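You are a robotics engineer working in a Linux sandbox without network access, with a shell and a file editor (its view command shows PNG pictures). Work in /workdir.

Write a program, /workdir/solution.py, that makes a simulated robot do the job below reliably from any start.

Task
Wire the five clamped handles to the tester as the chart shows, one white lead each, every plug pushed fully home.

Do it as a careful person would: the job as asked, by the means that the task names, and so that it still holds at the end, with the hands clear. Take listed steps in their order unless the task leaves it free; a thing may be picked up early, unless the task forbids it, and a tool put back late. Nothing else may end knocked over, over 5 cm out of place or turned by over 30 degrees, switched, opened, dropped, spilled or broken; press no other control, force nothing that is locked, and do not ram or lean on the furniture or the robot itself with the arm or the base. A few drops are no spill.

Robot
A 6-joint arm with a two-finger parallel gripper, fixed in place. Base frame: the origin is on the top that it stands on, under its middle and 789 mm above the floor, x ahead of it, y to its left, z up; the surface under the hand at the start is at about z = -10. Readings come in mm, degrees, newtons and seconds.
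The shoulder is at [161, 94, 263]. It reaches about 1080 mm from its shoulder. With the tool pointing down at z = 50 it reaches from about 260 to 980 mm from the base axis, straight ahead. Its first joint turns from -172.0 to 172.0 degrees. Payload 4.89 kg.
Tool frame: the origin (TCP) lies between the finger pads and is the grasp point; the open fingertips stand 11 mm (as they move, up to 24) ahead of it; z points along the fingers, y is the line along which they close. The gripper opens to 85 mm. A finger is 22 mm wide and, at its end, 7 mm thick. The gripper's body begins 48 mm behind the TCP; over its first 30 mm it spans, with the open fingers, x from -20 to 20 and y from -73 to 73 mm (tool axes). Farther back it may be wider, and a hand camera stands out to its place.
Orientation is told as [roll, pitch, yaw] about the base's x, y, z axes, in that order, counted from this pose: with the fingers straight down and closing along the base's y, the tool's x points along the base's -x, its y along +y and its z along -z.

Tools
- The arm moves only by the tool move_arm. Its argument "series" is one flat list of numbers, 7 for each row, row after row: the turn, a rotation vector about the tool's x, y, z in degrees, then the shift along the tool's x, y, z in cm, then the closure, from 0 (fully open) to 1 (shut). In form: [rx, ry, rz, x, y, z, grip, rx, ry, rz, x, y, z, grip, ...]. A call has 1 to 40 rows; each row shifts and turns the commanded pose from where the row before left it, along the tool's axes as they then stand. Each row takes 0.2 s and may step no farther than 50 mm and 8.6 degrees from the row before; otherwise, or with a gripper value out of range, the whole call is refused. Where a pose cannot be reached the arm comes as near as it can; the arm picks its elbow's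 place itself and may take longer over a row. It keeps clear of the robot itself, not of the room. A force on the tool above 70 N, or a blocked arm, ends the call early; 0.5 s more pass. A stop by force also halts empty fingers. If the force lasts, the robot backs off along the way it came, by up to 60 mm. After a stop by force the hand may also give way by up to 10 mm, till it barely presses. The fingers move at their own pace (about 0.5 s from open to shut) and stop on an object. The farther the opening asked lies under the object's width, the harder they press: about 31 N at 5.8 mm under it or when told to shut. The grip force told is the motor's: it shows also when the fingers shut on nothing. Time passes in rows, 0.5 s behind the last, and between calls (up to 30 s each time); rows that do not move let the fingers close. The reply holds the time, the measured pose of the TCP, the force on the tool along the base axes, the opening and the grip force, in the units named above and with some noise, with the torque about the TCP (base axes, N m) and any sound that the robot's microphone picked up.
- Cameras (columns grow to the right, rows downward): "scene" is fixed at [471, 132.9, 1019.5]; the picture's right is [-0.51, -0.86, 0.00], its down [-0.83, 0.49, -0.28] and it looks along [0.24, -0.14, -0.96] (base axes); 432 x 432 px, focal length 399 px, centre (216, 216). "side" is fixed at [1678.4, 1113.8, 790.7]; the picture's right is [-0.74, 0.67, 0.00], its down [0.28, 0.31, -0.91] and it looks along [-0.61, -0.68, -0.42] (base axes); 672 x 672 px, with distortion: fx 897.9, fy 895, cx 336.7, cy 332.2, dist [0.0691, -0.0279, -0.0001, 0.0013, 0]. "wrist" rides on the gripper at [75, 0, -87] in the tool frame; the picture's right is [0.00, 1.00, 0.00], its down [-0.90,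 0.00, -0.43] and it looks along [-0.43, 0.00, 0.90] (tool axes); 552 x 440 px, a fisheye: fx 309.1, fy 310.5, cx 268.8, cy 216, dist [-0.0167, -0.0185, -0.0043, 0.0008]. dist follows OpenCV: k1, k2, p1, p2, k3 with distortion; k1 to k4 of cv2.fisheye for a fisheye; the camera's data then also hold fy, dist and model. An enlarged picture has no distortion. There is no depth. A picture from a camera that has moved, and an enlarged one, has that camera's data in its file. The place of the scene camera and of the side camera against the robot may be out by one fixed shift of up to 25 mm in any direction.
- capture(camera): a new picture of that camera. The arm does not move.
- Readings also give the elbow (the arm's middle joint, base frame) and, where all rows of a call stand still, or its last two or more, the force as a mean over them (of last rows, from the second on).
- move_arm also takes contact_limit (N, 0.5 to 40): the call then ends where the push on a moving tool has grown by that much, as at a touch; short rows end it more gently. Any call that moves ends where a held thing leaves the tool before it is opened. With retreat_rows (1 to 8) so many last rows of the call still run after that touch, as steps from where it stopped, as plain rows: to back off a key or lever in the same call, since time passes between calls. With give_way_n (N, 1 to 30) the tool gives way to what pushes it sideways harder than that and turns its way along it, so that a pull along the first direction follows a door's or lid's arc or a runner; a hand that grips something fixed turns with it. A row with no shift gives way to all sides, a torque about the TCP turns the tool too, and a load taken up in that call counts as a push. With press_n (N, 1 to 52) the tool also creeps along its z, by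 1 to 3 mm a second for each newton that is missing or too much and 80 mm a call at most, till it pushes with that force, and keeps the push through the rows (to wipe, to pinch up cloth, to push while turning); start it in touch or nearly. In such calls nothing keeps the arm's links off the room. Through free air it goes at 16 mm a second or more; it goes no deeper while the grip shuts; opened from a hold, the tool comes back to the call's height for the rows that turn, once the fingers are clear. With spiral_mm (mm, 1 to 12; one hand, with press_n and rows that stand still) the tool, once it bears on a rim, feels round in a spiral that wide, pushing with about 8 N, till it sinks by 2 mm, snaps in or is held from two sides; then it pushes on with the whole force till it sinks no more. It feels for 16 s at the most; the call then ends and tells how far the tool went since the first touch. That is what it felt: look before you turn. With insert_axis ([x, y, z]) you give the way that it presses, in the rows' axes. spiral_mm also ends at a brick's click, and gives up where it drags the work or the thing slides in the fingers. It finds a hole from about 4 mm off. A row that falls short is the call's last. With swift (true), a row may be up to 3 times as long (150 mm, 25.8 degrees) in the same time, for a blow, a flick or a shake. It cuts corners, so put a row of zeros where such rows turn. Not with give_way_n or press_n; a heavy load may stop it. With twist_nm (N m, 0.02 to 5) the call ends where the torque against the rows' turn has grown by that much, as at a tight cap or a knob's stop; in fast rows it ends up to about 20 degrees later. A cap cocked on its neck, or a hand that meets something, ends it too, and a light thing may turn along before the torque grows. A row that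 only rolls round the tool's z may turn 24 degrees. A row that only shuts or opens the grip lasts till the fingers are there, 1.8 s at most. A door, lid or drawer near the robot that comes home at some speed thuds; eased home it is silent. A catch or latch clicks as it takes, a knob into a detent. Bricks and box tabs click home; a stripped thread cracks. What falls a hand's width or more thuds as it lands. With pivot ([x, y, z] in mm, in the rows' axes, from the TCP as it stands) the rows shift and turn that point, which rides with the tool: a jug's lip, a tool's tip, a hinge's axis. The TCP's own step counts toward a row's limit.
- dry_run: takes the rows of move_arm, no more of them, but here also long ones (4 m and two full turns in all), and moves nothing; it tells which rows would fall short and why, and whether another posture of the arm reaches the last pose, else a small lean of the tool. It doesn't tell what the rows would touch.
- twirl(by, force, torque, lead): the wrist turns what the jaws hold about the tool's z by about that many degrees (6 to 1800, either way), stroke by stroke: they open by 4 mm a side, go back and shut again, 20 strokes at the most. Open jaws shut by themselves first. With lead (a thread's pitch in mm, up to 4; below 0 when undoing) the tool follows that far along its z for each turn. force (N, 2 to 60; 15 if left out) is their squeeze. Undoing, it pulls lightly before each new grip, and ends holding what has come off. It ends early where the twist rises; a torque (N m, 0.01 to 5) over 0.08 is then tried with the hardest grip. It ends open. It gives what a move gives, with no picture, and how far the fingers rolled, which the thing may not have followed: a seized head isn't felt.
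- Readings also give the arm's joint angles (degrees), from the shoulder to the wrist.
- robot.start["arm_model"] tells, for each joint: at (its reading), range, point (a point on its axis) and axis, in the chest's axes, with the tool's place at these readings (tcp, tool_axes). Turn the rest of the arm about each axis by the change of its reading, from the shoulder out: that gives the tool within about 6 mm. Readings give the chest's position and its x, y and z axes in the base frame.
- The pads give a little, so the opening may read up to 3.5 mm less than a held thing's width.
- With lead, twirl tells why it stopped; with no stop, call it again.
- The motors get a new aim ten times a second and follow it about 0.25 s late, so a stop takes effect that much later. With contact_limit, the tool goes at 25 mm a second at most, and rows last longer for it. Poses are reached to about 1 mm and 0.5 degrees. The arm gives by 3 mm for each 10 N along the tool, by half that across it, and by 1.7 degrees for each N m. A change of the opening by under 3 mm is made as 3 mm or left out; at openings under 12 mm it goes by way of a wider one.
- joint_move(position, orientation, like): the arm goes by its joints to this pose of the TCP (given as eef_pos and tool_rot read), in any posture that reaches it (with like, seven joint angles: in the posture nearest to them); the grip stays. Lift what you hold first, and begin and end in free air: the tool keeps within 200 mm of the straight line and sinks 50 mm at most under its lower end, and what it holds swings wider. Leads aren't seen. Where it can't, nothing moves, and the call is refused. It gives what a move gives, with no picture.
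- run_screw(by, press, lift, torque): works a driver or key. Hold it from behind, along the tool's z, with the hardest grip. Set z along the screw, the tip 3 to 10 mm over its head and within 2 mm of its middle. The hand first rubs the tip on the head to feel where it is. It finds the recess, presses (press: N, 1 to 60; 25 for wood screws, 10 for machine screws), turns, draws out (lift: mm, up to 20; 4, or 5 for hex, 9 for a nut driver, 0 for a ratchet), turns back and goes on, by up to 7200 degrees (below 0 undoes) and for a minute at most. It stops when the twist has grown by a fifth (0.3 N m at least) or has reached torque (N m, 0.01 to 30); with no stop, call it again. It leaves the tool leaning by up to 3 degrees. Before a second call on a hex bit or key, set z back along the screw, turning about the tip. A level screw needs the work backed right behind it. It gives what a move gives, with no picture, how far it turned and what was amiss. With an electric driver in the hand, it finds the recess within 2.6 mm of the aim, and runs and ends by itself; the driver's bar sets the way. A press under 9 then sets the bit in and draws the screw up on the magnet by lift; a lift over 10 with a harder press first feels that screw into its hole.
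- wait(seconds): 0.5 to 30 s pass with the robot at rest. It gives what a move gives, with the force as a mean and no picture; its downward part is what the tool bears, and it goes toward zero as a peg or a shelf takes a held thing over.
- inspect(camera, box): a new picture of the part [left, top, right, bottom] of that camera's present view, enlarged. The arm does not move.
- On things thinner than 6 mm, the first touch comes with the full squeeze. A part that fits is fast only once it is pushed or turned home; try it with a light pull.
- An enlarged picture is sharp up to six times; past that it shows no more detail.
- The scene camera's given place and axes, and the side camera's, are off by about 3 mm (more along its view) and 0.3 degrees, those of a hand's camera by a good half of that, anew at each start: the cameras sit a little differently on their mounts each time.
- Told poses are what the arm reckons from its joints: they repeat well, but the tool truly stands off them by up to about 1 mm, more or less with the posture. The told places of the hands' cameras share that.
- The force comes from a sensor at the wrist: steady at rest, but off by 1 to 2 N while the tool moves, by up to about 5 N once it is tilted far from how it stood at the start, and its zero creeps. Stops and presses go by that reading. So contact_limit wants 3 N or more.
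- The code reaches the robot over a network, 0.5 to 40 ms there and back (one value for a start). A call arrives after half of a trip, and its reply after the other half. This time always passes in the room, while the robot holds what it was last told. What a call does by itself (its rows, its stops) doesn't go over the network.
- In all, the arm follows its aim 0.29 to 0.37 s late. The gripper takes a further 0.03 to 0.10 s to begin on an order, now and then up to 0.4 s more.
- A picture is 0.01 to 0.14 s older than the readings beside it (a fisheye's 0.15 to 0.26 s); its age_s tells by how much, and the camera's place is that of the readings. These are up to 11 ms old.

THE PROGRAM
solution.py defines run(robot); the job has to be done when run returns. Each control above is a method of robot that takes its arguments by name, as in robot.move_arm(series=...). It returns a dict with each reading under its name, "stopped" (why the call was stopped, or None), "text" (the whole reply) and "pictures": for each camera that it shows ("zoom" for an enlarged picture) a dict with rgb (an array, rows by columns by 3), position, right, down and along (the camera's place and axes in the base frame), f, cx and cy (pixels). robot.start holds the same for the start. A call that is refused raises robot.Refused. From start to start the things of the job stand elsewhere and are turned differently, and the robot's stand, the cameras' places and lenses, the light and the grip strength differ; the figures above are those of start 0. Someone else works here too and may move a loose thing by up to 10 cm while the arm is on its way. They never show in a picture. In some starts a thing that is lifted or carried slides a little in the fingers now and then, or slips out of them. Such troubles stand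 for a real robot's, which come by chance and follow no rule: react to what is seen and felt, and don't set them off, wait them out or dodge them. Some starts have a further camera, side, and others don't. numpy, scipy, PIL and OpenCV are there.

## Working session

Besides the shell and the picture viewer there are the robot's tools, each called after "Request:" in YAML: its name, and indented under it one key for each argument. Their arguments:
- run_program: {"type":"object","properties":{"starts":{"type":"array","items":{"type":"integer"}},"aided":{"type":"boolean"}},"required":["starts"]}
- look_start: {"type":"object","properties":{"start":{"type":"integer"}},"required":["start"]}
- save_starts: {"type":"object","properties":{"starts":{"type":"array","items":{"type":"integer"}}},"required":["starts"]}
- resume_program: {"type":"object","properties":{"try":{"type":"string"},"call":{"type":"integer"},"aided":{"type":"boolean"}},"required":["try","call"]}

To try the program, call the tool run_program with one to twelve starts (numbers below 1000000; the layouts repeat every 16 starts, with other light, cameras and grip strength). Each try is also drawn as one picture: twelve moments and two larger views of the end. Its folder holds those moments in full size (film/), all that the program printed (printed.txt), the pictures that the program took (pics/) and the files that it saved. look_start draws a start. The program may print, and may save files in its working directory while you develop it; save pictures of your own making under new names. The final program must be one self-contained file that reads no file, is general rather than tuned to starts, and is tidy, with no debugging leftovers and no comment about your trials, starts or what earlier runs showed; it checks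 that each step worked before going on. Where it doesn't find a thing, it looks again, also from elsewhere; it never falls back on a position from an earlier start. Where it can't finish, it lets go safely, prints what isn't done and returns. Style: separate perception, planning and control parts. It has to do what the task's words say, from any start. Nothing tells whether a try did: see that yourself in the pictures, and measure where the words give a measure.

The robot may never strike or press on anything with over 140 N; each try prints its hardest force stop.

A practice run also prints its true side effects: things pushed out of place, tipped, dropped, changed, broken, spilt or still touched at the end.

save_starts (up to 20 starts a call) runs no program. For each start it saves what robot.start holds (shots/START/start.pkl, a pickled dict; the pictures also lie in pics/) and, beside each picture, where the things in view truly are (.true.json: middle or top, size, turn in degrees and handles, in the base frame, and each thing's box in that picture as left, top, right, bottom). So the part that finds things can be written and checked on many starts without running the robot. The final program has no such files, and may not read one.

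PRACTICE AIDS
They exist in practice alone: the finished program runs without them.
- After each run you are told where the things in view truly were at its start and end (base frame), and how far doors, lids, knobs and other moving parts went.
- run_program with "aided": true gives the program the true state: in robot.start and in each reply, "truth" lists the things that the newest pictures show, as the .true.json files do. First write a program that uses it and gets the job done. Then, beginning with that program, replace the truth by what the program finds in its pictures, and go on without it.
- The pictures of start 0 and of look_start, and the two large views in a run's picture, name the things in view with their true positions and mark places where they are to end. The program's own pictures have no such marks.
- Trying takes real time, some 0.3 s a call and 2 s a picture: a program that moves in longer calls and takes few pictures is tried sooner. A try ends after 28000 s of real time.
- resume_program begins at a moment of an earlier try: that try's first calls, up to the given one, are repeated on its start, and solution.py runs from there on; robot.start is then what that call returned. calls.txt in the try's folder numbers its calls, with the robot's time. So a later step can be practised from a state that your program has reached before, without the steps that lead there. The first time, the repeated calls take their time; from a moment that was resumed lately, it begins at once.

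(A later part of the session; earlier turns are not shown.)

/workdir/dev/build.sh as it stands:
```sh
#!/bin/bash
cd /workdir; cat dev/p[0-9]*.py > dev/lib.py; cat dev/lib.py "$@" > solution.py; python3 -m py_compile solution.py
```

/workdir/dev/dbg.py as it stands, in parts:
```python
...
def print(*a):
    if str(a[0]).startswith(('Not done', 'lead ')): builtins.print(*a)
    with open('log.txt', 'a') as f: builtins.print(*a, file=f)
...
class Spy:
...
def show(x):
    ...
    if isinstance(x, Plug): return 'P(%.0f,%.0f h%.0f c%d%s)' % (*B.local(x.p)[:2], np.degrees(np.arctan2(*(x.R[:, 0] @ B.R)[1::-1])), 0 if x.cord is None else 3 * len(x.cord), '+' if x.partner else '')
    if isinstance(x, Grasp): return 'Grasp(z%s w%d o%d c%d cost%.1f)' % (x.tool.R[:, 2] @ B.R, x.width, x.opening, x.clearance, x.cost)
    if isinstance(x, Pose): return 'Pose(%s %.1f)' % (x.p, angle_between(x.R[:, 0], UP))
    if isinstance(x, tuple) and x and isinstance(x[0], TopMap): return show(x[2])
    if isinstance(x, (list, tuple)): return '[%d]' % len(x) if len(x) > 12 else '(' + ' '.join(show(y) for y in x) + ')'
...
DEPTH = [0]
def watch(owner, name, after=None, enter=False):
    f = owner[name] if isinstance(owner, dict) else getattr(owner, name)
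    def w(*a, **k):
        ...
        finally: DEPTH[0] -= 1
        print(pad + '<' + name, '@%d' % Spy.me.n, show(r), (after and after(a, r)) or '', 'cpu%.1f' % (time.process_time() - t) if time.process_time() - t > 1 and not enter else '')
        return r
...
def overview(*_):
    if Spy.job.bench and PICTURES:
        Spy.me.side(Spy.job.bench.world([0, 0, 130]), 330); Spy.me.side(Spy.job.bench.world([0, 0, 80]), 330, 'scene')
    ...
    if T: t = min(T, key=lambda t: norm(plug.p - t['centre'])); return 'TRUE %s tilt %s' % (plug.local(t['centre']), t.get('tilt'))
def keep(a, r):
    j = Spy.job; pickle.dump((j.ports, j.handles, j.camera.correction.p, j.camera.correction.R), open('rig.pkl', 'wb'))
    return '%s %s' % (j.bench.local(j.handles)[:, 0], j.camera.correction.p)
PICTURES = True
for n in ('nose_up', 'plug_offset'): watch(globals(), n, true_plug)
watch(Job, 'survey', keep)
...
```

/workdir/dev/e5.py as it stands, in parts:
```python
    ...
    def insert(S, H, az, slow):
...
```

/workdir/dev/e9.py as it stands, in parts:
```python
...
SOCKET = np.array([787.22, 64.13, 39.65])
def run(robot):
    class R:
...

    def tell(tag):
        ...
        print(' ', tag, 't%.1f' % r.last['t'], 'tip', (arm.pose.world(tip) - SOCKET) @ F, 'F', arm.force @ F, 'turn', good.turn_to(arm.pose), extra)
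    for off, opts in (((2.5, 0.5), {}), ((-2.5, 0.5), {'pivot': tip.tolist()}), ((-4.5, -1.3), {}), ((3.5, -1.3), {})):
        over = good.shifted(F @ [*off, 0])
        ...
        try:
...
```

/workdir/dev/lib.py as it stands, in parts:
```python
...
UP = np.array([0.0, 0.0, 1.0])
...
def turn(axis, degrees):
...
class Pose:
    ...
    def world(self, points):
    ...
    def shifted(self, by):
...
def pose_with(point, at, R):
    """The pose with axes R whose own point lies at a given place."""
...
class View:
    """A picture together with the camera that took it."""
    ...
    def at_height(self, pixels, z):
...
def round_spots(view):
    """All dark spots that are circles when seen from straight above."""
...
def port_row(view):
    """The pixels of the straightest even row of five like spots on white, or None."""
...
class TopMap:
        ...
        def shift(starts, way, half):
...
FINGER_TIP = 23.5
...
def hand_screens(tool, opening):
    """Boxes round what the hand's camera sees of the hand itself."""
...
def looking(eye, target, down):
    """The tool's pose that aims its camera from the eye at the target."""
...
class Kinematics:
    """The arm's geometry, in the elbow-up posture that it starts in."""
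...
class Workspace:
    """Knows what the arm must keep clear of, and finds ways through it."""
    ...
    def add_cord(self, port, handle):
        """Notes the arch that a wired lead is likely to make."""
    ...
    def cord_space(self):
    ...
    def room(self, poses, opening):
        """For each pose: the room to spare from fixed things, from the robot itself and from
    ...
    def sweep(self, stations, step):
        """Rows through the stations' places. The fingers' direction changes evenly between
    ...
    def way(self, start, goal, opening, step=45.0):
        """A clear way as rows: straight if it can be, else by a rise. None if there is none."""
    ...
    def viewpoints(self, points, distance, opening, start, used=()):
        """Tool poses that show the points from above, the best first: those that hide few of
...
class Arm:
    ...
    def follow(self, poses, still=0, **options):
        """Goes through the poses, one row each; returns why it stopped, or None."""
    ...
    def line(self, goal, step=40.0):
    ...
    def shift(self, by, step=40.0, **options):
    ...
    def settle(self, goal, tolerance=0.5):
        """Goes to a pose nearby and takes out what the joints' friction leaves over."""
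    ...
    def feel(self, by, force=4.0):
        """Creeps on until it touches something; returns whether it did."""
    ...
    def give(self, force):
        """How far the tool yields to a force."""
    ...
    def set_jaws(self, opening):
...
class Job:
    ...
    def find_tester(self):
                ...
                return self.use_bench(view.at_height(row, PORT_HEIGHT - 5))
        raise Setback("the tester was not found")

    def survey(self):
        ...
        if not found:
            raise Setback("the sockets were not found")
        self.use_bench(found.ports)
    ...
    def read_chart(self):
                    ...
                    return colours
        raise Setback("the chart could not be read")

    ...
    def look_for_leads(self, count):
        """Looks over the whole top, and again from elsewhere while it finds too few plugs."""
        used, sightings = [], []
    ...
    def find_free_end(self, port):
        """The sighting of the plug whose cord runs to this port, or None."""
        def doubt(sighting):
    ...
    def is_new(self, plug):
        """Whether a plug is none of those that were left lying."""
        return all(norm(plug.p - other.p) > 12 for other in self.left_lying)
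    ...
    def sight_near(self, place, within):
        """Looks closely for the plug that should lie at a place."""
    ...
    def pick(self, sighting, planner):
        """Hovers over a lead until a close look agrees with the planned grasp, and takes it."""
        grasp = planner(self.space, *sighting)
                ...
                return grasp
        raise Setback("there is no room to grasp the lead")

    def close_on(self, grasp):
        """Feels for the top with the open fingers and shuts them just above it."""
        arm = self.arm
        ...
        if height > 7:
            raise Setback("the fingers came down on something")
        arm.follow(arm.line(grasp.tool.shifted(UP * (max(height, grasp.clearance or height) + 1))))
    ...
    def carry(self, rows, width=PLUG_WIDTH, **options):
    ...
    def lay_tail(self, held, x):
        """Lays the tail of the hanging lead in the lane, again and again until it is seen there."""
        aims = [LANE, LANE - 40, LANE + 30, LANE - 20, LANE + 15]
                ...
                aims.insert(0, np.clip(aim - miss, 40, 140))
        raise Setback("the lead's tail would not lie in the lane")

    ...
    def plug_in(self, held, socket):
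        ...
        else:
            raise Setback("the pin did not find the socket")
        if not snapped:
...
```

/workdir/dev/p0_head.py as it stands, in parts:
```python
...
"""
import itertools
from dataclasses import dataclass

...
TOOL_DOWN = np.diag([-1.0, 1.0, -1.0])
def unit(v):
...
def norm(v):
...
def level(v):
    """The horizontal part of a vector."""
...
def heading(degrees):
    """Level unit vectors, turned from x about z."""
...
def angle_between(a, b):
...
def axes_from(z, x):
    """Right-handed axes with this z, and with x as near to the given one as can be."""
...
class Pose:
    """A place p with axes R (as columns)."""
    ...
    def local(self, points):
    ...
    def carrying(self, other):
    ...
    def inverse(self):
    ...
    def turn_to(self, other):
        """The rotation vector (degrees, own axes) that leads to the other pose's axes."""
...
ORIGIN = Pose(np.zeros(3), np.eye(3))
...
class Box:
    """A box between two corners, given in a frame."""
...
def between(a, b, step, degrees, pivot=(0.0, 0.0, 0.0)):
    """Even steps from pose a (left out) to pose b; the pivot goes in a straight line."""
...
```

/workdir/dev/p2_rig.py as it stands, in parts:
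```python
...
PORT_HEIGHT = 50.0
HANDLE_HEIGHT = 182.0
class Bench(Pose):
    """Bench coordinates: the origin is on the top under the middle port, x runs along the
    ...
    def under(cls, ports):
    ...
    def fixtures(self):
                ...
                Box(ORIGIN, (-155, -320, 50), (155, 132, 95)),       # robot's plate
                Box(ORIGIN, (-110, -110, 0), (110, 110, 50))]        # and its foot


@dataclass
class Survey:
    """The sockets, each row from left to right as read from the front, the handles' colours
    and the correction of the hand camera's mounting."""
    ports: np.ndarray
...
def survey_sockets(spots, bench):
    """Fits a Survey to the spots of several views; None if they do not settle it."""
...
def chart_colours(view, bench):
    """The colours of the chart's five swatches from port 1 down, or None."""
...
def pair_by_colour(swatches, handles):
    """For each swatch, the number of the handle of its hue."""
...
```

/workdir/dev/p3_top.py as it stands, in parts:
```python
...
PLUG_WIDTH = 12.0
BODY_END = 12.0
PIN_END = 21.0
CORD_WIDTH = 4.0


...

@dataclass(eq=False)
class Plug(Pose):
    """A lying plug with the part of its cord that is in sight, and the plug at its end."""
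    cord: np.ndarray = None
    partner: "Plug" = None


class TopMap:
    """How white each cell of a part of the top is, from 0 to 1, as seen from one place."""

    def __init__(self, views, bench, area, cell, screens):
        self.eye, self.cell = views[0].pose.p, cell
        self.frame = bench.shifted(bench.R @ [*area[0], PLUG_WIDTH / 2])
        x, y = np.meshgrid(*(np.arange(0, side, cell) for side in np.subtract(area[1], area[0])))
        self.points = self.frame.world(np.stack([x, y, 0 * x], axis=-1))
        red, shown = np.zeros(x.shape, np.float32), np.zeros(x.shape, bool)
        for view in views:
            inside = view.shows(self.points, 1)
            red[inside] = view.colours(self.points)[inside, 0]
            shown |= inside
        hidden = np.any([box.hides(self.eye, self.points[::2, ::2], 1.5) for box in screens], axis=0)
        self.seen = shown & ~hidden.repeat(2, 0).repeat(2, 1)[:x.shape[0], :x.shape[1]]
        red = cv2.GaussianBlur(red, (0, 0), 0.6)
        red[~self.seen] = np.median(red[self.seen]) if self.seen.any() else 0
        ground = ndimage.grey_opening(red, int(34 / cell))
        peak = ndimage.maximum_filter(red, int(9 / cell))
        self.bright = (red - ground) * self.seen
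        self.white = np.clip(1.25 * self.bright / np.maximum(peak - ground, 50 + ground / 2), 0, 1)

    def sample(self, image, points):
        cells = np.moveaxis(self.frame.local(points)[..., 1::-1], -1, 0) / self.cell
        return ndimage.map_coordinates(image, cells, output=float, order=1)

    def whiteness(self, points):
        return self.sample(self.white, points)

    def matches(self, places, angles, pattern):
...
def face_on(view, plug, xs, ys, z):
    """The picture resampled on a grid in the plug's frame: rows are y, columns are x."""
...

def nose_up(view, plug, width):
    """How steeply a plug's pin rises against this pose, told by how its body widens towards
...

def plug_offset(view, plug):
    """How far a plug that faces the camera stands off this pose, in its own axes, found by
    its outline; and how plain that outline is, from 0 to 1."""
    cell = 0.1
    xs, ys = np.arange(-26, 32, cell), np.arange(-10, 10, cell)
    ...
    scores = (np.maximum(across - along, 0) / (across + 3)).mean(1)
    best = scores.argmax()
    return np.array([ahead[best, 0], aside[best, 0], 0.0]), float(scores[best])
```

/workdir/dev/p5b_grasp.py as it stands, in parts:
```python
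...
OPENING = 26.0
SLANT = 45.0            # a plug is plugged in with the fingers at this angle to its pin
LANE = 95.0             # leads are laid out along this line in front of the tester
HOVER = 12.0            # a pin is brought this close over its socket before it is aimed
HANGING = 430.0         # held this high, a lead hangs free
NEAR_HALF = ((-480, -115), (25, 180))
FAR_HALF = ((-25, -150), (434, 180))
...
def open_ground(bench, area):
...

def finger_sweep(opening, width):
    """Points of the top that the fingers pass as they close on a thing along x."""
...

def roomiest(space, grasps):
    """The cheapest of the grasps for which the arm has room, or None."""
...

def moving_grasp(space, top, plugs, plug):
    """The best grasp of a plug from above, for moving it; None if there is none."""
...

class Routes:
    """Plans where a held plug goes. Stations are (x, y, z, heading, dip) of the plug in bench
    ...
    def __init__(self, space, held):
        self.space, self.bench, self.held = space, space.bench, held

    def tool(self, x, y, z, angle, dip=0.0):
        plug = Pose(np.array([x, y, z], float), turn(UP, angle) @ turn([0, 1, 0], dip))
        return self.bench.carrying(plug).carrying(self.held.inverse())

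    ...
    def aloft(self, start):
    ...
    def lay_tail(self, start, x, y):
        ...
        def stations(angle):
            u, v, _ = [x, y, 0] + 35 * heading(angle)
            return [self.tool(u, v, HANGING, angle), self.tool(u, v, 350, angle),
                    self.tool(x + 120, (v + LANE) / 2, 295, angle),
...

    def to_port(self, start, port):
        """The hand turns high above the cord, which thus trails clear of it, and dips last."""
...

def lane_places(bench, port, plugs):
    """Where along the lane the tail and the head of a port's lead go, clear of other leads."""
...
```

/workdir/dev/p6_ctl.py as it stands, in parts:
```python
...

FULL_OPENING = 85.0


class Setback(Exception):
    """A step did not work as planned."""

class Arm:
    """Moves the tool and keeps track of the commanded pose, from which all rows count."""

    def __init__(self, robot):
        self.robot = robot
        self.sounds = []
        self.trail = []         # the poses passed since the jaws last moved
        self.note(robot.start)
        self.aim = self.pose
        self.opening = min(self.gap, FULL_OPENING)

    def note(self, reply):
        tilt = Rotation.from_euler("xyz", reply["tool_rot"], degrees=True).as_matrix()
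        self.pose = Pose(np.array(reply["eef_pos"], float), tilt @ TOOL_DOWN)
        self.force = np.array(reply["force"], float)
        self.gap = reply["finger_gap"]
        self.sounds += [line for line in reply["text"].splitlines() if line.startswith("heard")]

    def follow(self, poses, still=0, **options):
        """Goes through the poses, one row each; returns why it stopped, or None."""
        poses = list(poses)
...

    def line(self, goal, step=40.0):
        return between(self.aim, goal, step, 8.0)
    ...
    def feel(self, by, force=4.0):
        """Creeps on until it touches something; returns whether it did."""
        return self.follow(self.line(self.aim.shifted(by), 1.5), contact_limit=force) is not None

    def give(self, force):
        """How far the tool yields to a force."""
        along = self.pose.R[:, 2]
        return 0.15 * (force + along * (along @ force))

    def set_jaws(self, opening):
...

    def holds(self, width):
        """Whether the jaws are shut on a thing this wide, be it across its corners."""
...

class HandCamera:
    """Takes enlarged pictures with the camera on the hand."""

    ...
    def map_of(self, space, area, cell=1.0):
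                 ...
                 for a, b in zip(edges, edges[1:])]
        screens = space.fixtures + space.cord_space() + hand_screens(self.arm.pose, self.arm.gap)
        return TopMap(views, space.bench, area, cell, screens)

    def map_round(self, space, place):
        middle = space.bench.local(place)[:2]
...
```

```bash
cd /workdir; python3 - <<'E'
s=open('dev/e9.py').read()
i=s.index("    for off, opts")
s=s[:i]+'''
    for tilt, opts in ((0, {}), (14, {}), (-14, {})):
        over = pose_with(tip, good.world(tip) + F @ [0, -1.2, 0], good.R @ turn([0, 1, 0], tilt))
        arm.settle(over); print(tilt, list(opts))
        arm.feel(-12 * UP); tell('touch')
        arm.follow([], still=2, press_n=45, spiral_mm=6, insert_axis=(-UP @ arm.aim.R).tolist(), **opts); tell('spiral')
        print('   true', [(t['centre'], t.get('tilt')) for t in robot.capture(camera='wrist')['truth'] if t['name'] == 'white plug' and t['centre'][2] > 30])
        arm.aim = arm.pose
        for _ in range(8):
            arm.follow(arm.line(arm.aim.shifted(arm.give(10 * UP)), 1.5), still=1)
            if (arm.pose.world(tip) - SOCKET)[2] > 0: break
        tell('pulled'); arm.aim = arm.pose
        arm.shift(5 * UP, still=2)
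    arm.set_jaws(26)
'''
open('dev/e9.py','w').write(s)
E
dev/build.sh dev/e9.py
```

```text
(no output)
```

Request:
resume_program:
  try: "011_start39"
  call: 45
  aided: true

```text
start 39: the program ran to its end; ended at 165 s after 41 calls; force stops 0; side effects: none; picture: runs/015_start39/film.png
truly, at the start (base frame, mm): white lead middle [1062.0, -9.0, -6.0]; white plug middle [1061.0, 95.0, -3.0], turned -155.0 degrees; white plug middle [1041.0, 83.0, -4.0], turned -165.0 degrees; white lead middle [970.0, 78.0, -7.0]; white plug middle [1031.0, 176.0, -4.0], turned 168.0 degrees; white plug middle [981.0, 178.0, -4.0], turned 156.0 degrees; white lead middle [942.0, 104.0, -4.0]; white plug middle [888.0, 200.0, -4.0], turned -127.0 degrees; white plug middle [835.0, 147.0, -4.0], turned -127.0 degrees; white lead middle [373.0, -9.0, -7.0]; white plug middle [450.0, 68.0, -4.0], turned 145.0 degrees; white plug middle [417.0, 90.0, -4.0], turned 146.0 degrees; white lead middle [443.0, 91.0, -1.0]; white plug middle [399.0, 195.0, -4.0], turned 167.0 degrees; white plug middle [382.0, 140.0, -4.0], turned -109.0 degrees
truly, at the end (base frame, mm): white lead middle [1062.0, -9.0, -6.0]; white plug middle [1061.0, 95.0, -3.0], turned -155.0 degrees; white plug middle [1041.0, 83.0, -4.0], turned -165.0 degrees; white lead middle [970.0, 78.0, -7.0]; white plug middle [1031.0, 176.0, -4.0], turned 168.0 degrees; white plug middle [981.0, 178.0, -4.0], turned 156.0 degrees; white lead middle [942.0, 104.0, -4.0]; white plug middle [888.0, 200.0, -4.0], turned -127.0 degrees; white plug middle [835.0, 147.0, -4.0], turned -127.0 degrees; white lead middle [373.0, -9.0, -7.0]; white plug middle [450.0, 68.0, -4.0], turned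 145.0 degrees; white plug middle [417.0, 90.0, -4.0], turned 146.0 degrees; white lead middle [759.0, 129.0, 3.0]; white plug middle [793.0, 68.0, 50.0], turned -138.0 degrees; white plug middle [603.0, 166.0, -4.0], turned 59.0 degrees
[-0.  0. -1.] [-0.04  1.    0.  ]
0 []
  touch t93.6 tip [-0.13 -0.85 -0.24] F [-0.19  2.19 -1.4 ] turn [ 0.   0.1 -0.1] ["stopped in row 5: the force on the tool changed by as much as was asked; the commanded pose now lies on the row's line, as far along as the tool got"]
  spiral t103.4 tip [-2.71 -1.73 -8.74] F [-1.42  0.54  2.6 ] turn [ 2.69 -9.4   2.37] ['the tool went since the first touch: [0.3, 2.7, -11.4]', 'heard: snap', 'stopped in row 2: it sank and bears again, or is held from two sides; the commanded pose is now the measured one']
   true [([786.0, 65.0, 52.0], 5)]
  pulled t113.1 tip [-2.64 -1.69 -8.77] F [-12.7   11.89 -34.  ] turn [ 2.44 -8.4   2.2 ] []
14 []
  touch t120.2 tip [ 0.7  -0.73  0.01] F [-0.96  1.36  0.  ] turn [-0.22 13.9  -0.01] ["stopped in row 5: the force on the tool changed by as much as was asked; the commanded pose now lies on the row's line, as far along as the tool got"]
  spiral t129.6 tip [-4.44 -1.55 -6.  ] F [-1.15  1.15  1.5 ] turn [0.85 4.8  0.7 ] ['the tool went since the first touch: [-0.4, 1.0, -8.2]', 'stopped in row 2: it sank and bears again, or is held from two sides; the commanded pose is now the measured one']
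   true [([786.0, 58.0, 56.0], 16)]
  pulled t135.7 tip [-0.43 -0.95  5.24] F [-0.78  1.87 -2.  ] turn [0.78 5.   0.63] []
-14 []
  touch t142.5 tip [-0.09 -1.18  0.28] F [-1.48  1.94 -1.  ] turn [  0.15 -14.     0.05] ["stopped in row 5: the force on the tool changed by as much as was asked; the commanded pose now lies on the row's line, as far along as the tool got"]
  spiral t153.2 tip [-7.27 -1.63 -4.57] F [-0.27 -0.71  2.  ] turn [  0.69 -23.4    0.81] ['the tool went since the first touch: [-0.1, -2.6, -9.4]', 'stopped in row 2: it sank and bears again, or is held from two sides; the commanded pose is now the measured one']
   true [([785.0, 67.0, 56.0], 11)]
  pulled t163.0 tip [-2.4  -0.89  8.93] F [-1.39  2.04 -2.1 ] turn [  0.49 -23.41   0.77] []
```

```bash
cd /workdir && cp -r dev /tmp/dev_backup1 && python3 - <<'E'
import re
def sub(path, a, b, new):
    s = open(path).read(); i = s.index(a); j = s.index(b, i) if b else len(s)
    open(path, 'w').write(s[:i] + new + s[j:])
def rep(path, a, b):
    s = open(path).read(); assert s.count(a) == 1, (a, s.count(a)); open(path, 'w').write(s.replace(a, b))
open('dev/ed.py','w').write('''def sub(path, a, b, new):
    path = '/workdir/dev/' + path
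    s = open(path).read(); i = s.index(a); j = s.index(b, i) if b else len(s)
    open(path, 'w').write(s[:i] + new + s[j:])
def rep(path, a, b):
    path = '/workdir/dev/' + path
    s = open(path).read(); assert s.count(a) == 1, (a, s.count(a)); open(path, 'w').write(s.replace(a, b))
''')

rep('dev/p3_top.py', '''    """A lying plug with the part of its cord that is in sight, and the plug at its end."""
    cord: np.ndarray = None
    partner: "Plug" = None
''', '''    """A plug as if it lay flat on the top."""
    cord: np.ndarray = None     # as far as it is in sight
    partner: "Plug" = None      # the plug at the cord's other end
    tilt: float = 0.0           # how steeply its pin rises

    def resting(self):
        """Its true pose."""
        lift = 10 * abs(np.sin(np.radians(self.tilt)))
        return Pose(self.p + lift * UP, self.R @ turn([0, 1, 0], -self.tilt))
''')
sub('dev/p3_top.py', 'def nose_up', 'def plug_offset', '''def nose_up(view, plug):
    """How steeply a lying plug's pin rises, told by how its body widens towards the camera;
    0 where the body's edges are not clean."""
    xs, ys = np.arange(-8, 8.1, 0.25), np.arange(4, 10, 0.04)
    widths = 0
    for side in (-1, 1):
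        red = face_on(view, plug, xs, side * ys, 4.0)[..., 0]
        widths += ys[ndimage.gaussian_filter(np.sqrt(red), (2.5, 1), order=(1, 0)).argmin(0)]
    slope, middle = np.polyfit(xs, widths, 1)
    if np.std(widths - slope * xs - middle) > 0.07:
        return 0.0
    height = plug.local(view.pose.p)[2] - 4.0
    return float(np.degrees(np.arctan(slope * height / middle)))


''')

rep('dev/p2_rig.py', '''                Box(ORIGIN, (-110, -110, 0), (110, 110, 50))]        # and its foot
''', '''                Box(ORIGIN, (-110, -110, 0), (110, 110, 50))]        # and its foot

    def standing_plugs(self):
        """Where the plugs stand that are plugged in."""
        return [Box(self, (-130, y - 8, z), (130, y + 8, z + 30))
                for y, z in ((0, PORT_HEIGHT), (-102, HANDLE_HEIGHT))]
''')

sub('dev/p5b_grasp.py', '@dataclass\nclass Grasp', 'def finger_sweep', '''@dataclass
class Sighting:
    """A plug with the map that shows it, and the other plugs on that map."""
    top: TopMap
    plug: Plug
    others: list

    @classmethod
    def all_on(cls, top):
        plugs = top.plugs()
        return [cls(top, plug, [other for other in plugs if other is not plug]) for plug in plugs]

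    def in_the_way(self, hold, opening, width):
        """Whether another plug, and whether anything at all, lies where the fingers pass as they
        close on a thing that runs along the hold's x."""
        ys = np.linspace(width / 2 + 3, opening / 2 + 7.5, 6)
        points = hold.world([(x, side * y, 0) for x in range(-12, 13, 2) for y in ys
                             for side in (-1, 1)])
        bodies = [np.all(np.abs(plug.local(points)[:, :2]) < (BODY_END + 1.5, 6.5), axis=1).any()
                  for plug in self.others]
        return any(bodies), (self.top.whiteness(points) > 0.6).sum() > 1


@dataclass
class Grasp:
    """A way to take a lead off the top."""
    tool: Pose
    thing: Pose                 # the plug, or the piece of cord
    width: float
    opening: float
    cost: float
    clearance: float = 0.0      # how far above the top the fingers shut
    slanted: bool = False       # whether the plug can be plugged in with it


''')
sub('dev/p5b_grasp.py', 'def finger_sweep', 'def roomiest', '')
sub('dev/p5b_grasp.py', 'def moving_grasp', 'class Routes', '''def slanted_grasps(sighting):
    """Grasps of a plug's body from behind, which leave its front free."""
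    plug, grasps = sighting.plug, []
    for opening in (OPENING, 20):
        if any(sighting.in_the_way(plug.shifted(-6 * plug.R[:, 0]), opening, PLUG_WIDTH)):
            continue
        for pitch, lean in itertools.product(range(10, 56, 5), (0, 7, -7)):
            miss = abs(pitch - plug.tilt - SLANT)
            if miss < 17:
                tool = plug.carrying(fingers_at(pitch, lean, opening))
                front = plug.resting().local(tool.world([11, 0, FINGER_TIP]))[0]
                grasps.append(Grasp(
                    tool.shifted((8 - front) * plug.R[:, 0]), plug.resting(), PLUG_WIDTH, opening,
                    miss / 10 + abs(lean) / 4 + (OPENING - opening) / 6, slanted=True))
    return grasps


def grasps_from_above(hold, thing, width, opening, cost, clearance=0.0):
    return [Grasp(Pose(hold.p, hold.R @ turn(UP, flip)).carrying(fingers_at(pitch, lean, opening)),
                  thing, width, opening, cost + (lean / 9) ** 2 + (pitch / 25) ** 2 + flip / 90
                  + abs(lean) * max(opening - 20, 0) / 84, clearance * (abs(lean) < 14))
            for flip in (0, 180) for pitch in (0, 15, -15, 30, -30, 45)
            for lean in (0, 7, -7, 14, -14, 21, -21) if abs(lean) < 2 * width - 2]


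def body_grasps(sighting):
    """Grasps of a plug's body for moving it; over a cord beside it the fingers stay higher."""
    plug, grasps = sighting.plug, []
    for along, (opening, cost) in itertools.product((0, -8, 8), ((OPENING, 0), (20, 0.5), (17, 3))):
        hold = plug.shifted(plug.R[:, 0] * along)
        blocked, cluttered = sighting.in_the_way(hold, opening, PLUG_WIDTH)
        if not blocked:
            grasps += grasps_from_above(hold, plug.resting(), PLUG_WIDTH, opening,
                                        cost + abs(along) / 7 + 2 * cluttered,
                                        CORD_WIDTH * cluttered)
    return grasps


def thin_grasps(sighting):
    """Grasps of a plug's pin, or of its cord close behind it."""
    plug, cord, grasps = sighting.plug, sighting.plug.cord, []
    holds = [(plug.shifted(plug.R[:, 0] * (BODY_END + 13.5)), plug, PIN_WIDTH, 6)]
    for i in range(3, min(len(cord) - 2, 30), 2):
        piece = Pose(cord[i], axes_from(UP, cord[i - 2] - cord[i + 2]))
        holds.append((piece, piece, CORD_WIDTH, 5 + i / 4))
    for (hold, thing, width, cost), opening in itertools.product(holds, (18, 13)):
        if not any(sighting.in_the_way(hold, opening, width)):
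            grasps += grasps_from_above(hold, thing, width, opening, cost + (18 - opening) / 5)
    return grasps


def best_grasp(space, sighting):
    """The best grasp for which there is room, or None."""
    grasps = (roomiest(space, kind(sighting)) for kind in (slanted_grasps, body_grasps, thin_grasps))
    return next(filter(None, grasps), None)


def next_lead(space, sightings, tried):
    """The sighting to fetch next, or None. Leads in the lane come first, then those nearer to
    the robot; the plug should be easy to grasp, and not at a place that was tried in vain."""
    best, least = None, np.inf
    for sighting in sightings:
        grasp, plug = best_grasp(space, sighting), sighting.plug
        if grasp:
            ends = space.bench.local([end.p for end in (plug, plug.partner) if end])
            in_lane = np.abs(ends[:, 0]).min() < 150
            cost = ((-700 if in_lane else space.bench.local(plug.cord)[:, 0].mean()) / 8
                    + grasp.cost + 2 * (not grasp.slanted) + norm(ends[0, :2] - [0, LANE]) / 100
                    + 6 * sum(norm(plug.p - place) < 15 for place in tried) ** 2)
            if cost < least:
                best, least = sighting, cost
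    return best


''')
rep('dev/p3_top.py', 'CORD_WIDTH = 4.0\n', 'PIN_WIDTH = 5.5\nCORD_WIDTH = 4.0\n')
sub('dev/p5b_grasp.py', '        self.space, self.bench, self.held = space', '        plug = Pose(np.array([x, y, z]', '''        self.space, self.bench, self.held = space, space.bench, held
        self.droop = 90 - angle_between(held.R[:, 0], UP)       # the dip under an upright hand

    def tool(self, x, y, z, angle, dip=0.0):
''')
sub('dev/p5b_grasp.py', '            return [self.tool(u, v, HANGING, angle)', '    def to_port', '''            return [self.tool(*station, self.droop) for station in (
                (u, v, HANGING, angle), (u, v, 350, angle), (x + 120, (v + LANE) / 2, 295, angle),
                (x + 220, LANE + 10, 190, -70))]

        return self.best(start, [stations(angle) for angle in (-40, -55, -70)])

    def to_lane(self, start, x, angles):
        """Takes a plug to a place in the lane, low over the top."""
        return self.best(start, [[self.tool(x, LANE + out, 30, angle)]
                                 for angle in angles for out in (22, 30, 12)])

''')

sub('dev/p6_ctl.py', 'class Arm:', '    def follow', '''class Arm:
    """Moves the tool and keeps track of the commanded pose, from which all rows count."""

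    def __init__(self, robot):
        self.robot = robot
        self.sounds = ""
        self.note(robot.start)
        self.aim = self.pose
        self.trail = [self.aim]         # the poses passed since the jaws last moved
        self.opening = min(self.gap, FULL_OPENING)
        self.width = PLUG_WIDTH         # of what the jaws last shut on

    def note(self, reply):
        tilt = Rotation.from_euler("xyz", reply["tool_rot"], degrees=True).as_matrix()
        self.pose = Pose(np.array(reply["eef_pos"], float), tilt @ TOOL_DOWN)
        self.force = np.array(reply["force"], float)
        self.gap = reply["finger_gap"]
        self.sounds += "".join(s for s in reply["text"].splitlines() if s.startswith("heard"))

''')
rep('dev/p6_ctl.py', '''    def line(self, goal''', '''    def carry(self, rows, still=0, **options):
        self.travel(rows, still, **options)
        if not self.holds():
            raise Setback("the lead slipped in the fingers")

    def go(self, space, goal):
        self.travel(space.way(self.aim, goal, self.gap), still=2)

    def line(self, goal''')
rep('dev/p6_ctl.py', '''    def give(self, force):
        """How far the tool yields to a force."""
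        along = self.pose.R[:, 2]
        return 0.15 * (force + along * (along @ force))
''', '''    def strain(self, way, rest, done):
        """Bears ever harder along the way while it yields sideways, until done(force) holds or
        the force is at its limit; then it relaxes. rest is the force's reading in free air."""
        for _ in range(20):
            force = self.force - rest
            load = -force @ way
            if done(load) or load > HARDEST_PUSH:
                break
            lack, along = force + (max(load, 4) + 9) * way, self.pose.R[:, 2]
            give = 0.15 * (lack + along * (along @ lack))
            if self.follow(self.line(self.aim.shifted(give), 1.5), still=1):
                break
        self.follow(self.line(self.pose, 5), still=1)
''')
rep('dev/p6_ctl.py', 'FULL_OPENING = 85.0\n', 'FULL_OPENING = 85.0\nHARDEST_PUSH = 50.0\nHARDEST_TUG = 10.0      # a carried lead that holds back with this force is caught\n')
sub('dev/p6_ctl.py', '    def holds(self', 'class HandCamera', '''    def shut_on(self, width):
        opening, self.width = self.opening, width
        self.set_jaws(0)
        if not self.holds():
            self.set_jaws(opening)
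            raise Setback("the fingers did not close on the lead alone")

    def holds(self):
        """Whether the jaws are shut on a thing of the right width, be it across its corners."""
        return self.opening == 0 and self.width - 3 < self.gap < 1.45 * self.width


''')
rep('dev/p6_ctl.py', '''        screens = space.fixtures + space.cord_space() + hand_screens(self.arm.pose, self.arm.gap)
''', '''        screens = (space.fixtures + space.bench.standing_plugs()
                   + hand_screens(self.arm.pose, self.arm.gap))
''')
sub('dev/p6_ctl.py', '    def map_round', None, '''    def sight_near(self, space, place, within):
        """Looks closely at the plug that should lie at a place."""
        middle = space.bench.local(place)[:2]
        top = self.map_of(space, (middle - 45 - within, middle + 45 + within), 0.4)
        sighting = min(Sighting.all_on(top), key=lambda s: norm(s.plug.p - place), default=None)
        if sighting is None or norm(sighting.plug.p - place) > within:
            raise Setback("a plug does not lie where it was expected")
        sighting.plug.tilt = nose_up(self.close_up(sighting.plug), sighting.plug)
        return sighting


''')
E
cat > dev/p7_job.py <<'E'
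class Surveyor:
    """Finds the tester, the handles and the chart."""

    SOCKET_VIEWS = [((-20, -50, 480), (100, -50, 0), 0), ((0, -200, 480), (0, 40, 0), 90),
                    ((130, -50, 450), (-40, -20, 0), 135), ((0, 130, 420), (0, 0, 60), 90),
                    ((-120, 60, 450), (20, 0, 40), 65), ((-100, -170, 480), (40, 30, 0), 65),
                    ((100, 80, 430), (-20, 0, 40), 115), ((0, -50, 500), (0, 20, 0), 90)]
    CHART_VIEWS = [(-250, 140, 350), (-180, 170, 340), (-220, 100, 420)]

    def __init__(self, robot, arm, camera):
        self.robot, self.arm, self.camera = robot, arm, camera
        self.kinematics = Kinematics(robot.start)

    def survey(self):
        """Returns the workspace, the ports from 1 to 5, and the handles that go with them."""
        found = self.measure_sockets(Workspace(self.kinematics, Bench.under(self.find_ports())))
        self.camera.correction = found.correction
        space = Workspace(self.kinematics, Bench.under(found.ports))
        order = pair_by_colour(self.read_chart(space), found.colours)
        return space, found.ports, found.handles[order]

    def find_ports(self):
        """Finds the ports roughly with the scene camera, swinging the arm out of its way."""
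        self.arm.shift(UP * (400 - self.arm.aim.p[2]))
        raised, view = self.arm.aim, View(self.robot.start["pictures"]["scene"])
        for swing in (None, 0, 30, -25):
            if swing is not None:
                goal = Pose(np.zeros(3), turn(UP, swing)).carrying(raised)
                self.arm.travel(self.arm.line(goal), still=2)
                view = View(self.robot.capture(camera="scene")["pictures"]["scene"])
            row = port_row(view)
            if row is not None:
                return view.at_height(row, PORT_HEIGHT - 5)
        raise Setback("the tester was not found")

    def measure_sockets(self, space):
        bench, spots = space.bench, []
        rig = bench.world(list(itertools.product((-175, 175), (-135, 50), (50, 150))))
        for count, (eye, target, down) in enumerate(self.SOCKET_VIEWS, 1):
            self.arm.go(space, looking(*bench.world([eye, target]), bench.R @ heading(down)))
            spots += round_spots(self.camera.view_of(rig))
            found = count >= 4 and survey_sockets(spots, bench)
            if found:
                return found
        raise Setback("the sockets were not found")

    def read_chart(self, space):
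        bench, chart = space.bench, space.bench.chart()
        corners = chart.world([(x, 0, z) for x in (-140, 140) for z in (0, 260)])
        for eye in self.CHART_VIEWS:
            pose = looking(bench.world(eye), chart.world([0, 0, 40]), bench.R[:, 1])
            if space.room([pose], self.arm.gap)[0][0] > 5:
                self.arm.go(space, pose)
                colours = chart_colours(self.camera.view_of(corners), bench)
                if colours is not None:
                    return colours
        raise Setback("the chart could not be read")


class Hand:
    """Picks plugs up, puts them down, plugs them in and pulls them out."""

    def __init__(self, arm, camera, space):
        self.arm, self.camera, self.space = arm, camera, space
        self.held = None            # the pose, in the tool, of what it last picked up
        self.slanted = False        # whether that can be plugged in as it is held

    def routes(self):
        return Routes(self.space, self.held)

    def pick(self, sighting):
        """Hovers over a lead until a close look agrees with the planned grasp, and takes it."""
        for look in range(4):
            grasp = best_grasp(self.space, sighting)
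            if grasp is None:
                raise Setback("there is no room to grasp the lead")
            if look and norm(self.arm.aim.turn_to(grasp.tool)) < 25:
                break
            self.arm.go(self.space, grasp.tool.shifted(30 * UP))
            sighting = self.camera.sight_near(self.space, sighting.plug.p, 20)
        self.close_on(grasp)
        self.arm.shift(24 * UP, step=15)

    def close_on(self, grasp):
        """Feels for the top with the open fingers and shuts them just above it."""
        arm = self.arm
        arm.opening = grasp.opening
        arm.travel(self.space.sweep([arm.aim, grasp.tool.shifted(18 * UP)], 20), still=2)
        arm.travel(arm.line(grasp.tool.shifted(15 * UP)))
        for _ in range(2):
            arm.feel(grasp.tool.p - 6 * UP - arm.aim.p)
            height = (arm.pose.p - grasp.tool.p)[2]
            if height < 3:
                break
        if height > 7:
            raise Setback("the fingers came down on something")
        arm.follow(arm.line(grasp.tool.shifted(UP * (max(height, grasp.clearance or height) + 1))))
        arm.shut_on(grasp.width)
        held, flat = arm.pose.inverse().carrying(grasp.thing), np.array([1.0, 0.0, 1.0])
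        self.held = Pose(held.p * flat, axes_from(held.R[:, 2] * flat, held.R[:, 0] * flat))
        self.slanted = grasp.slanted

    def put_down(self, x, angles):
        """Sets what it holds down in the lane and lets go; returns that place."""
        arm = self.arm
        rows = self.routes().to_lane(arm.aim, x, angles)
        arm.carry(rows and rows + [rows[-1].shifted(-10 * UP)])
        arm.feel(-18 * UP)
        place = arm.pose.world(self.held.p)
        arm.follow([arm.pose.shifted(UP)])
        arm.set_jaws(OPENING)
        arm.shift(70 * UP, step=25, still=2)
        return place

    def regrip(self, x, angles):
        """Puts the plug down in the lane and takes it anew until it is in the slanted grasp."""
        for attempt in range(4):
            if not self.slanted:
                place = self.put_down(x - 15 * attempt, np.roll(angles, -attempt))
                self.pick(self.camera.sight_near(self.space, place, 55))
        if not self.slanted:
            raise Setback("the plug does not stay as it is laid")

    def let_go(self):
        """Takes what it holds back to the top, and lifts the fingers clear."""
        arm = self.arm
        if arm.opening == 0 and arm.gap > 1.5:
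            arm.follow(arm.way_back())
            x, _, height = self.space.bench.local(arm.pose.p)
            if height > 70:
                with contextlib.suppress(Setback):
                    self.put_down(min(x + 50, 130), HEAD_ANGLES)
        arm.set_jaws(OPENING)
        arm.follow(arm.line(arm.aim.shifted(15 * UP - 25 * arm.aim.R[:, 2]), 15))

    def plug_in(self, socket):
        """Plugs in the held plug, which hovers over the socket, and backs away from it. Returns
        the tool's pose round the seated plug and the plug's pose in the tool."""
        arm = self.arm
        plug = arm.pose.carrying(self.held)
        ahead, plainness = plug_advance(self.camera.close_up(plug), plug)
        if plainness > 0.45:
            if not -3.5 < ahead < 8:
                raise Setback("the plug has slid in the fingers")
            self.held = self.held.shifted(ahead * self.held.R[:, 0])
        rest = self.find_socket(socket)
        if not self.push_home(socket, rest):
            self.pull_out(rest)
            raise Setback("the plug did not snap home")
        seat = arm.pose, self.held
        arm.set_jaws(OPENING)
        arm.follow(way_out(*seat))
        return seat

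    def depth_in(self, socket):
        return (socket - self.arm.pose.carrying(self.held).world([PIN_END, 0, 0]))[2]

    def find_socket(self, socket):
        """Feels the pin's tip into the socket; returns the force's reading in free air."""
        arm = self.arm
        outward = unit(level(arm.pose.carrying(self.held).R[:, 2]))
        for miss in (0, -5, 5):
            over = Pose(socket + miss * outward + (PIN_END + 5) * UP, axes_from(outward, -UP))
            arm.settle(over.carrying(self.held.inverse()))
            hover, rest = arm.aim, arm.force
            if arm.feel(-13 * UP):
                report = arm.follow([], still=2, press_n=9, spiral_mm=6,
                                    insert_axis=self.held.R[:, 0].tolist())
                if "sank" in str(report) and self.depth_in(socket) < 12:
                    return rest
            arm.shift(UP * (hover.p - arm.aim.p)[2], step=5)
        raise Setback("the pin did not find the socket")

    def push_home(self, socket, rest):
        """Pushes the plug in, and rocks it where it jams; returns whether it snapped home."""
        arm, snaps = self.arm, self.arm.sounds.count("snap")
        pivot = self.held.world([PIN_END - 3, 0, 0])
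        side = 1 if arm.pose.carrying(self.held).local(socket)[2] > 0 else -1

        def snapped():
            return arm.sounds.count("snap") > snaps

        def done(force):
            return snapped() and force > 20 or self.depth_in(socket) > 14

        for rock in (0, 7, 7, -21, -7):
            if rock:
                axes = arm.aim.R @ turn(self.held.R[:, 1], side * rock)
                arm.follow(between(arm.aim, pose_with(pivot, arm.aim.world(pivot), axes), 1, 2,
                                   pivot), still=1)
            arm.strain(-UP, rest, done)
            if done(np.inf):
                break
        return snapped()

    def pull_out(self, rest):
        arm, height = self.arm, self.arm.pose.p[2]
        arm.strain(UP, rest, lambda force: arm.pose.p[2] > height + 9 and force < 8)
        arm.shift(HOVER * UP, step=6)

    def unplug(self, tool, held):
        """Takes a seated plug as it was let go, and pulls it out."""
        arm, pops = self.arm, self.arm.sounds.count("pop")
        rows = way_out(tool, held)
        arm.go(self.space, rows[-1])
        arm.travel(rows[::-1] + [tool], still=2, contact_limit=HARDEST_TUG)
        rest = arm.force
        arm.shut_on(PLUG_WIDTH)
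        self.held, self.slanted = held, True
        self.pull_out(rest)
        if arm.sounds.count("pop") == pops:
            arm.set_jaws(OPENING)
            raise Setback("the plug did not come out")


class Job:
    """Wires one lead after the other, and starts a step anew where it did not work."""

    ATTEMPTS = 12

    def __init__(self, arm, camera, space):
        self.arm, self.camera, self.space, self.bench = arm, camera, space, space.bench
        self.hand = Hand(arm, camera, space)
        self.left_lying = []        # the plugs of the other loose leads
        self.tail = None            # where the present lead's tail was laid
        self.tried = []             # where leads were picked at

    def look_over(self, area, used):
        """The sightings in an area of the top, from a place unlike those used so far."""
        self.arm.opening = OPENING
        points = open_ground(self.bench, area)
        used += self.space.viewpoints(points, 400, OPENING, self.arm.aim, used)[:1]
        self.arm.go(self.space, used[-1])
        return Sighting.all_on(self.camera.map_of(self.space, area))

    def look_for_leads(self, count):
        """Looks over the whole top, and again from elsewhere while it finds too few plugs."""
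        used, sightings = [], []
        for area in (FAR_HALF, NEAR_HALF, NEAR_HALF, FAR_HALF):
            sightings += [new for new in self.look_over(area, used)
                          if all(norm(new.plug.p - old.plug.p) > 9 for old in sightings)]
            if len(sightings) >= 2 * count:
                break
        return sightings

    def is_new(self, plug):
        """Whether a plug is none of those that were left lying."""
        return plug.partner is None and all(norm(plug.p - old.p) > 12 for old in self.left_lying)

    def find_free_end(self, port):
        """The sighting of the plug whose cord runs to this port, or None."""
        def rest_of_way(plug):
            return norm(level(plug.cord[-1] - port))

        used, x = [], self.bench.local(port)[0]
        for left, right in ((-380, 100), (-380, 100), (-120, 320)):
            ends = [s for s in self.look_over(((x + left, -115), (x + right, 180)), used)
                    if self.is_new(s.plug) and s.plug.cord_length() + rest_of_way(s.plug) < 440]
            if ends:
                return min(ends, key=lambda s: rest_of_way(s.plug) + norm(s.plug.p - self.tail) / 2)
        return None

    def pick_loose_lead(self, count):
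        """Takes one of the loose leads by an end; returns whether all of it was in sight."""
        sightings = self.look_for_leads(count)
        sighting = next_lead(self.space, sightings, self.tried)
        if sighting is None:
            raise Setback("no loose lead within reach was found")
        plug = sighting.plug
        self.tried.append(plug.p)
        self.left_lying = [s.plug for s in sightings if s.plug not in (plug, plug.partner)]
        self.hand.pick(sighting)
        return plug.partner is not None

    def lay_tail(self, x):
        """Lays the tail of the hanging lead in the lane, again and again until it is seen there."""
        aims = [LANE, LANE - 40, LANE + 30, LANE - 20, LANE + 15]
        area = ((x - 90, 0), (x + 160, 180))
        for _ in range(5):
            aim = aims.pop(0)
            self.arm.carry(self.hand.routes().lay_tail(self.arm.aim, x, aim), still=3)
            self.arm.trail = [self.arm.aim]
            tails = [plug.p for plug in self.camera.map_of(self.space, area).plugs()
                     if self.is_new(plug)]
            if tails:
                self.tail = min(tails, key=lambda tail: norm(self.bench.local(tail) - [x, aim, 0]))
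                miss = self.bench.local(self.tail)[1] - (LANE + 15)
                if abs(miss) < 40:
                    return
                aims.insert(0, np.clip(aim - miss, 40, 140))
        raise Setback("the lead's tail would not lie in the lane")

    def connect_port(self, port, free):
        """Lays the held lead along the lane and plugs its head into the port. A lead that is not
        known to be free is lifted with care."""
        arm, hand = self.arm, self.hand
        tail, head = lane_places(self.bench, port, self.left_lying)
        arm.carry(hand.routes().aloft(arm.aim), **({} if free else {"contact_limit": HARDEST_TUG}))
        self.lay_tail(tail)
        hand.regrip(head, HEAD_ANGLES)
        arm.carry(hand.routes().to_port(arm.aim, port), still=2)
        return hand.plug_in(port)

    def connect_handle(self, sighting, port, handle):
        arm, hand = self.arm, self.hand
        hand.pick(sighting)
        hand.regrip(self.bench.local(port)[0] - 170, TAIL_ANGLES)
        arm.carry(hand.routes().to_handle(arm.aim, port, handle), still=2,
                  contact_limit=HARDEST_TUG)
        hand.plug_in(handle)
        self.space.add_cord(port, handle)

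    def wire(self, port, handle, count):
        """Wires one of so many loose leads. If its free end is lost or out of reach once the
        other is in the port, the lead is unplugged and laid out anew."""
        seat, tries_left = None, 0
        for _ in range(self.ATTEMPTS):
            try:
                if not tries_left:
                    if seat:
                        self.hand.unplug(*seat)
                    free, seat = not seat and self.pick_loose_lead(count), None
                    seat, tries_left = self.connect_port(port, free), 4
                sighting = self.find_free_end(port)
                tries_left = tries_left - 1 if sighting else 0
                if sighting:
                    return self.connect_handle(sighting, port, handle)
            except Setback as setback:
                print(f"Trying again: {setback}.")
                self.hand.let_go()
        raise Setback("a lead could not be wired in spite of several attempts")

    def withdraw(self):
        """Parks the hand high over the front of the bench."""
        with contextlib.suppress(Setback):
            self.arm.go(self.space, Pose(self.bench.world([-150, 110, 400]),
                                         axes_from(-UP, -self.bench.R[:, 1])))


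def run(robot):
    arm = Arm(robot)
    camera = HandCamera(robot, arm)
    job, unwired = None, [1, 2, 3, 4, 5]
    try:
        space, ports, handles = Surveyor(robot, arm, camera).survey()
        job = Job(arm, camera, space)
        for port, handle in zip(ports, handles):
            job.wire(port, handle, len(unwired))
            print(f"Port {unwired.pop(0)} is wired.")
    except Setback as setback:
        print(f"Not done: ports {unwired} are not wired, because {setback}.")
    if job:
        job.withdraw()
E
cd dev && python3 - <<'E'
from ed import *
rep('p0_head.py', 'import itertools\n', 'import contextlib\nimport itertools\n')
rep('p3_top.py', '''    def resting(self):''', '''    def cord_length(self):
        return norm(np.diff(self.cord, axis=0)).sum()

    def resting(self):''')
sub('p3_top.py', 'def plug_offset', '    cell = 0.1', '''def plug_advance(view, plug):
    """How far a plug that faces the camera stands ahead of this pose along its pin, found by
    its outline; and how plain that outline is, from 0 to 1."""
''')
sub('p3_top.py', '    best = scores.argmax()', None, '''    return float(ahead[scores.argmax(), 0]), float(scores.max())


''')
rep('p5b_grasp.py', 'NEAR_HALF =', '''HEAD_ANGLES = (-55, -75, -40)       # headings under which a lead's first plug is put down
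TAIL_ANGLES = (-140, -120, -160)    # and its second
NEAR_HALF =''')
rep('p5b_grasp.py', 'def lane_places', '''def way_out(tool, held):
    """Rows that take the open fingers off a seated plug and out from under its cord."""
    outward = unit(level(tool.carrying(held).R[:, 2]))
    return [tool.shifted(by * outward + 0.5 * by * UP) for by in (8, 20, 40, 65)]


def lane_places''')
s = open('dbg.py').read()
i = s.index("for n in ('nose_up', 'plug_offset')")
s = s[:i] + '''for n in ('nose_up', 'plug_advance'): watch(globals(), n, true_plug)
watch(globals(), 'next_lead')
watch(Surveyor, 'survey', keep)
for n in ('look_over', 'find_free_end'): watch(Job, n)
for n in ('pick', 'put_down', 'find_socket', 'regrip', 'unplug'): watch(Hand, n, quiet=True)
watch(Hand, 'close_on', lambda a, r: show(a[1]) + ' ' + show(a[0].held))
watch(Hand, 'push_home', lambda a, r: 'tip %s' % -a[0].arm.pose.carrying(a[0].held).shifted(-PIN_END * UP).local(a[1]))
watch(Job, 'lay_tail', lambda a, r: 'x%.0f tail %s' % (a[1], a[0].bench.local(a[0].tail)[:2]), True)
for n in ('wire', 'connect_port', 'connect_handle', 'pick_loose_lead'): watch(Job, n, enter=True, quiet=True)
watch(Hand, 'plug_in', overview, True, quiet=True)
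watch(Job, 'withdraw', overview)
_init = Job.__init__
def init(self, *a): Spy.job = self; _init(self, *a)
Job.__init__ = init
_run = run
def run(robot): _run(Spy(robot))
'''
s = s.replace("def watch(owner, name, after=None, enter=False):", "def watch(owner, name, after=None, enter=False, quiet=False):")
s = s.replace("print(pad + '<' + name, '@%d' % Spy.me.n, show(r),", "print(pad + ('><' if quiet else '<') + name, '@%d' % Spy.me.n, '' if r is None and after else show(r),")
s = s.replace("    if Spy.job.bench and PICTURES", "    if Spy.job and PICTURES")
s = s.replace("('Not done', 'lead ')", "('Not done',)")
s = s.replace("if isinstance(x, tuple) and x and isinstance(x[0], TopMap): return show(x[2])", "if isinstance(x, Sighting): return show(x.plug)")
s = s.replace("'Grasp(z%s w%d o%d c%d cost%.1f)' % (x.tool.R[:, 2] @ B.R,", "'%s(%.0f,%.0f h%.0f z%s w%d o%d c%d cost%.1f)' % ('SLANT' if x.slanted else 'move', *B.local(x.thing.p)[:2], np.degrees(np.arctan2(*(x.thing.R[:, 0] @ B.R)[1::-1])), x.tool.R[:, 2] @ B.R,")
i = s.index("def keep"); j = s.index("PICTURES = True")
s = s[:i] + '''def keep(a, r):
    c = a[0].camera.correction; pickle.dump((r[1], r[2], c.p, c.R), open('rig.pkl', 'wb'))
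    return '%s %s' % (r[0].bench.local(r[2])[:, 0], c.p)
''' + s[j:]
open('dbg.py', 'w').write(s)
E
cd .. && dev/build.sh dev/dbg.py && cat dev/data.py && cat /tmp/t6.py
```

```text
import sys,time,os; sys.path.insert(0,'/workdir/dev')
from benches import *
def survey_of(d, fresh=False):
    f=d+'/survey2.pkl'
    if fresh or not os.path.exists(f):
        v=View(pickle.load(open(d+'/start.pkl','rb'))['pictures']['scene']); B=Bench.under(v.at_height(port_row(v),40))
        spots=[s for g in sorted(glob.glob(d+'/s*_rig.pkl')) for s in round_spots(View(pickle.load(open(g,'rb'))))]
        pickle.dump(survey_sockets(spots,B),open(f,'wb'))
    return pickle.load(open(f,'rb'))
def tool_of(p):
    r=p['reading']; return Pose(np.array(r['eef_pos']), Rotation.from_euler('xyz',r['tool_rot'],degrees=True).as_matrix()@TOOL_DOWN)
def draw(M, plugs):
    im=cv2.cvtColor((M.white*255).astype(np.uint8),cv2.COLOR_GRAY2BGR); im[~M.seen]=(70,30,30)
    px=lambda P: np.int32(np.round(M.frame.local(P)[...,:2]/M.cell))
    for i,p in enumerate(plugs):
        c=[(0,0,255),(0,200,0),(255,100,0),(0,200,255),(255,0,255),(255,255,0)][i%6]
        cv2.polylines(im,[px(p.world([[12,6,0],[21,0,0],[12,-6,0],[-12,-6,0],[-12,6,0]]))],True,c)
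        cv2.polylines(im,[px(p.cord)],False,c)
        cv2.putText(im,'%d>%s %d'%(i,plugs.index(p.partner) if p.partner else '-',3*len(p.cord)),tuple(int(a) for a in px(p.world([30,0,0]))-[20,0]),0,0.33,c)
    return im
def tile(ims,cols,out='/workdir/v/a.png'):
    H=max(i.shape[0] for i in ims); W=max(i.shape[1] for i in ims)
    ims=[np.pad(i,((0,H-i.shape[0]+2),(0,W-i.shape[1]+2),(0,0)),constant_values=90) for i in ims]
    while len(ims)%cols: ims.append(0*ims[0])
    cv2.imwrite(out,np.vstack([np.hstack(ims[i:i+cols]) for i in range(0,len(ims),cols)]))
def rig_of(d):
    ports,handles,p,R=pickle.load(open(d+'/rig.pkl','rb')); return Bench.under(ports),ports,handles,Pose(p,R)
def pic_of(d,n): return pickle.load(open(glob.glob(d+'/s%03d_*.pkl'%n)[0],'rb'))
def map_at(d,ns,area,cell):
    B,_,_,c=rig_of(d); ps=[pic_of(d,n) for n in ns]
    return TopMap([View(p,c) for p in ps],B,area,cell,B.fixtures()+hand_screens(tool_of(ps[0]),ps[0]['reading']['finger_gap']))
def desc(B,x): return '(%s %.0f c%d%s)' % (B.local(x.p)[:2].round(1), np.degrees(np.arctan2(*(x.R[:, 0] @ B.R)[1::-1])), 3 * len(x.cord), '+' if x.partner else '')
import sys; sys.path.insert(0,'/workdir/dev')
from data import *
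for k in (16,18,19,20,21,22,23,25,26,27):
    d=f'/workdir/runs/009_start{k}'; S=survey_of(d); B=Bench.under(S.ports); W=Workspace(Kinematics(load(k-16)),B); out=[]
    t=time.time()
    for tag,area in (('far', FAR_HALF), ('near', NEAR_HALF)):
        p=pickle.load(open(glob.glob(d+f'/s*_{tag}.pkl')[0],'rb'))
        M=TopMap([View(p,S.correction)],B,area,1.0,B.fixtures()+hand_screens(tool_of(p),26)); P=M.plugs()
        v=W.viewpoints(open_ground(B,area),400,26,tool_of(p))[0]; out.append(str(B.local(v.world(CAMERA_MOUNT.p)).round()))
        for q in P:
            g=moving_grasp(W,M,P,q)
            if not g: g=cord_grasp(W,M,P,q); out.append('none%s%s'%(B.local(q.p)[:2].round(),g and round(g.cost))); continue
            R=Routes(W,g.held); a=R.aloft(g.tool.shifted(25*UP)); o=[a]
            for x,h in ((-340,-50),(-100,150)):
                b=a and R.lay_tail(a[-1],x,95); c=b and R.to_lane(b[-1],h,(-60,-75)); o+=[b,c]
            out.append('%.1f:'%g.cost+''.join('y' if r else '-' for r in o))
    print(k,' '.join(out),round(time.time()-t,1))
```

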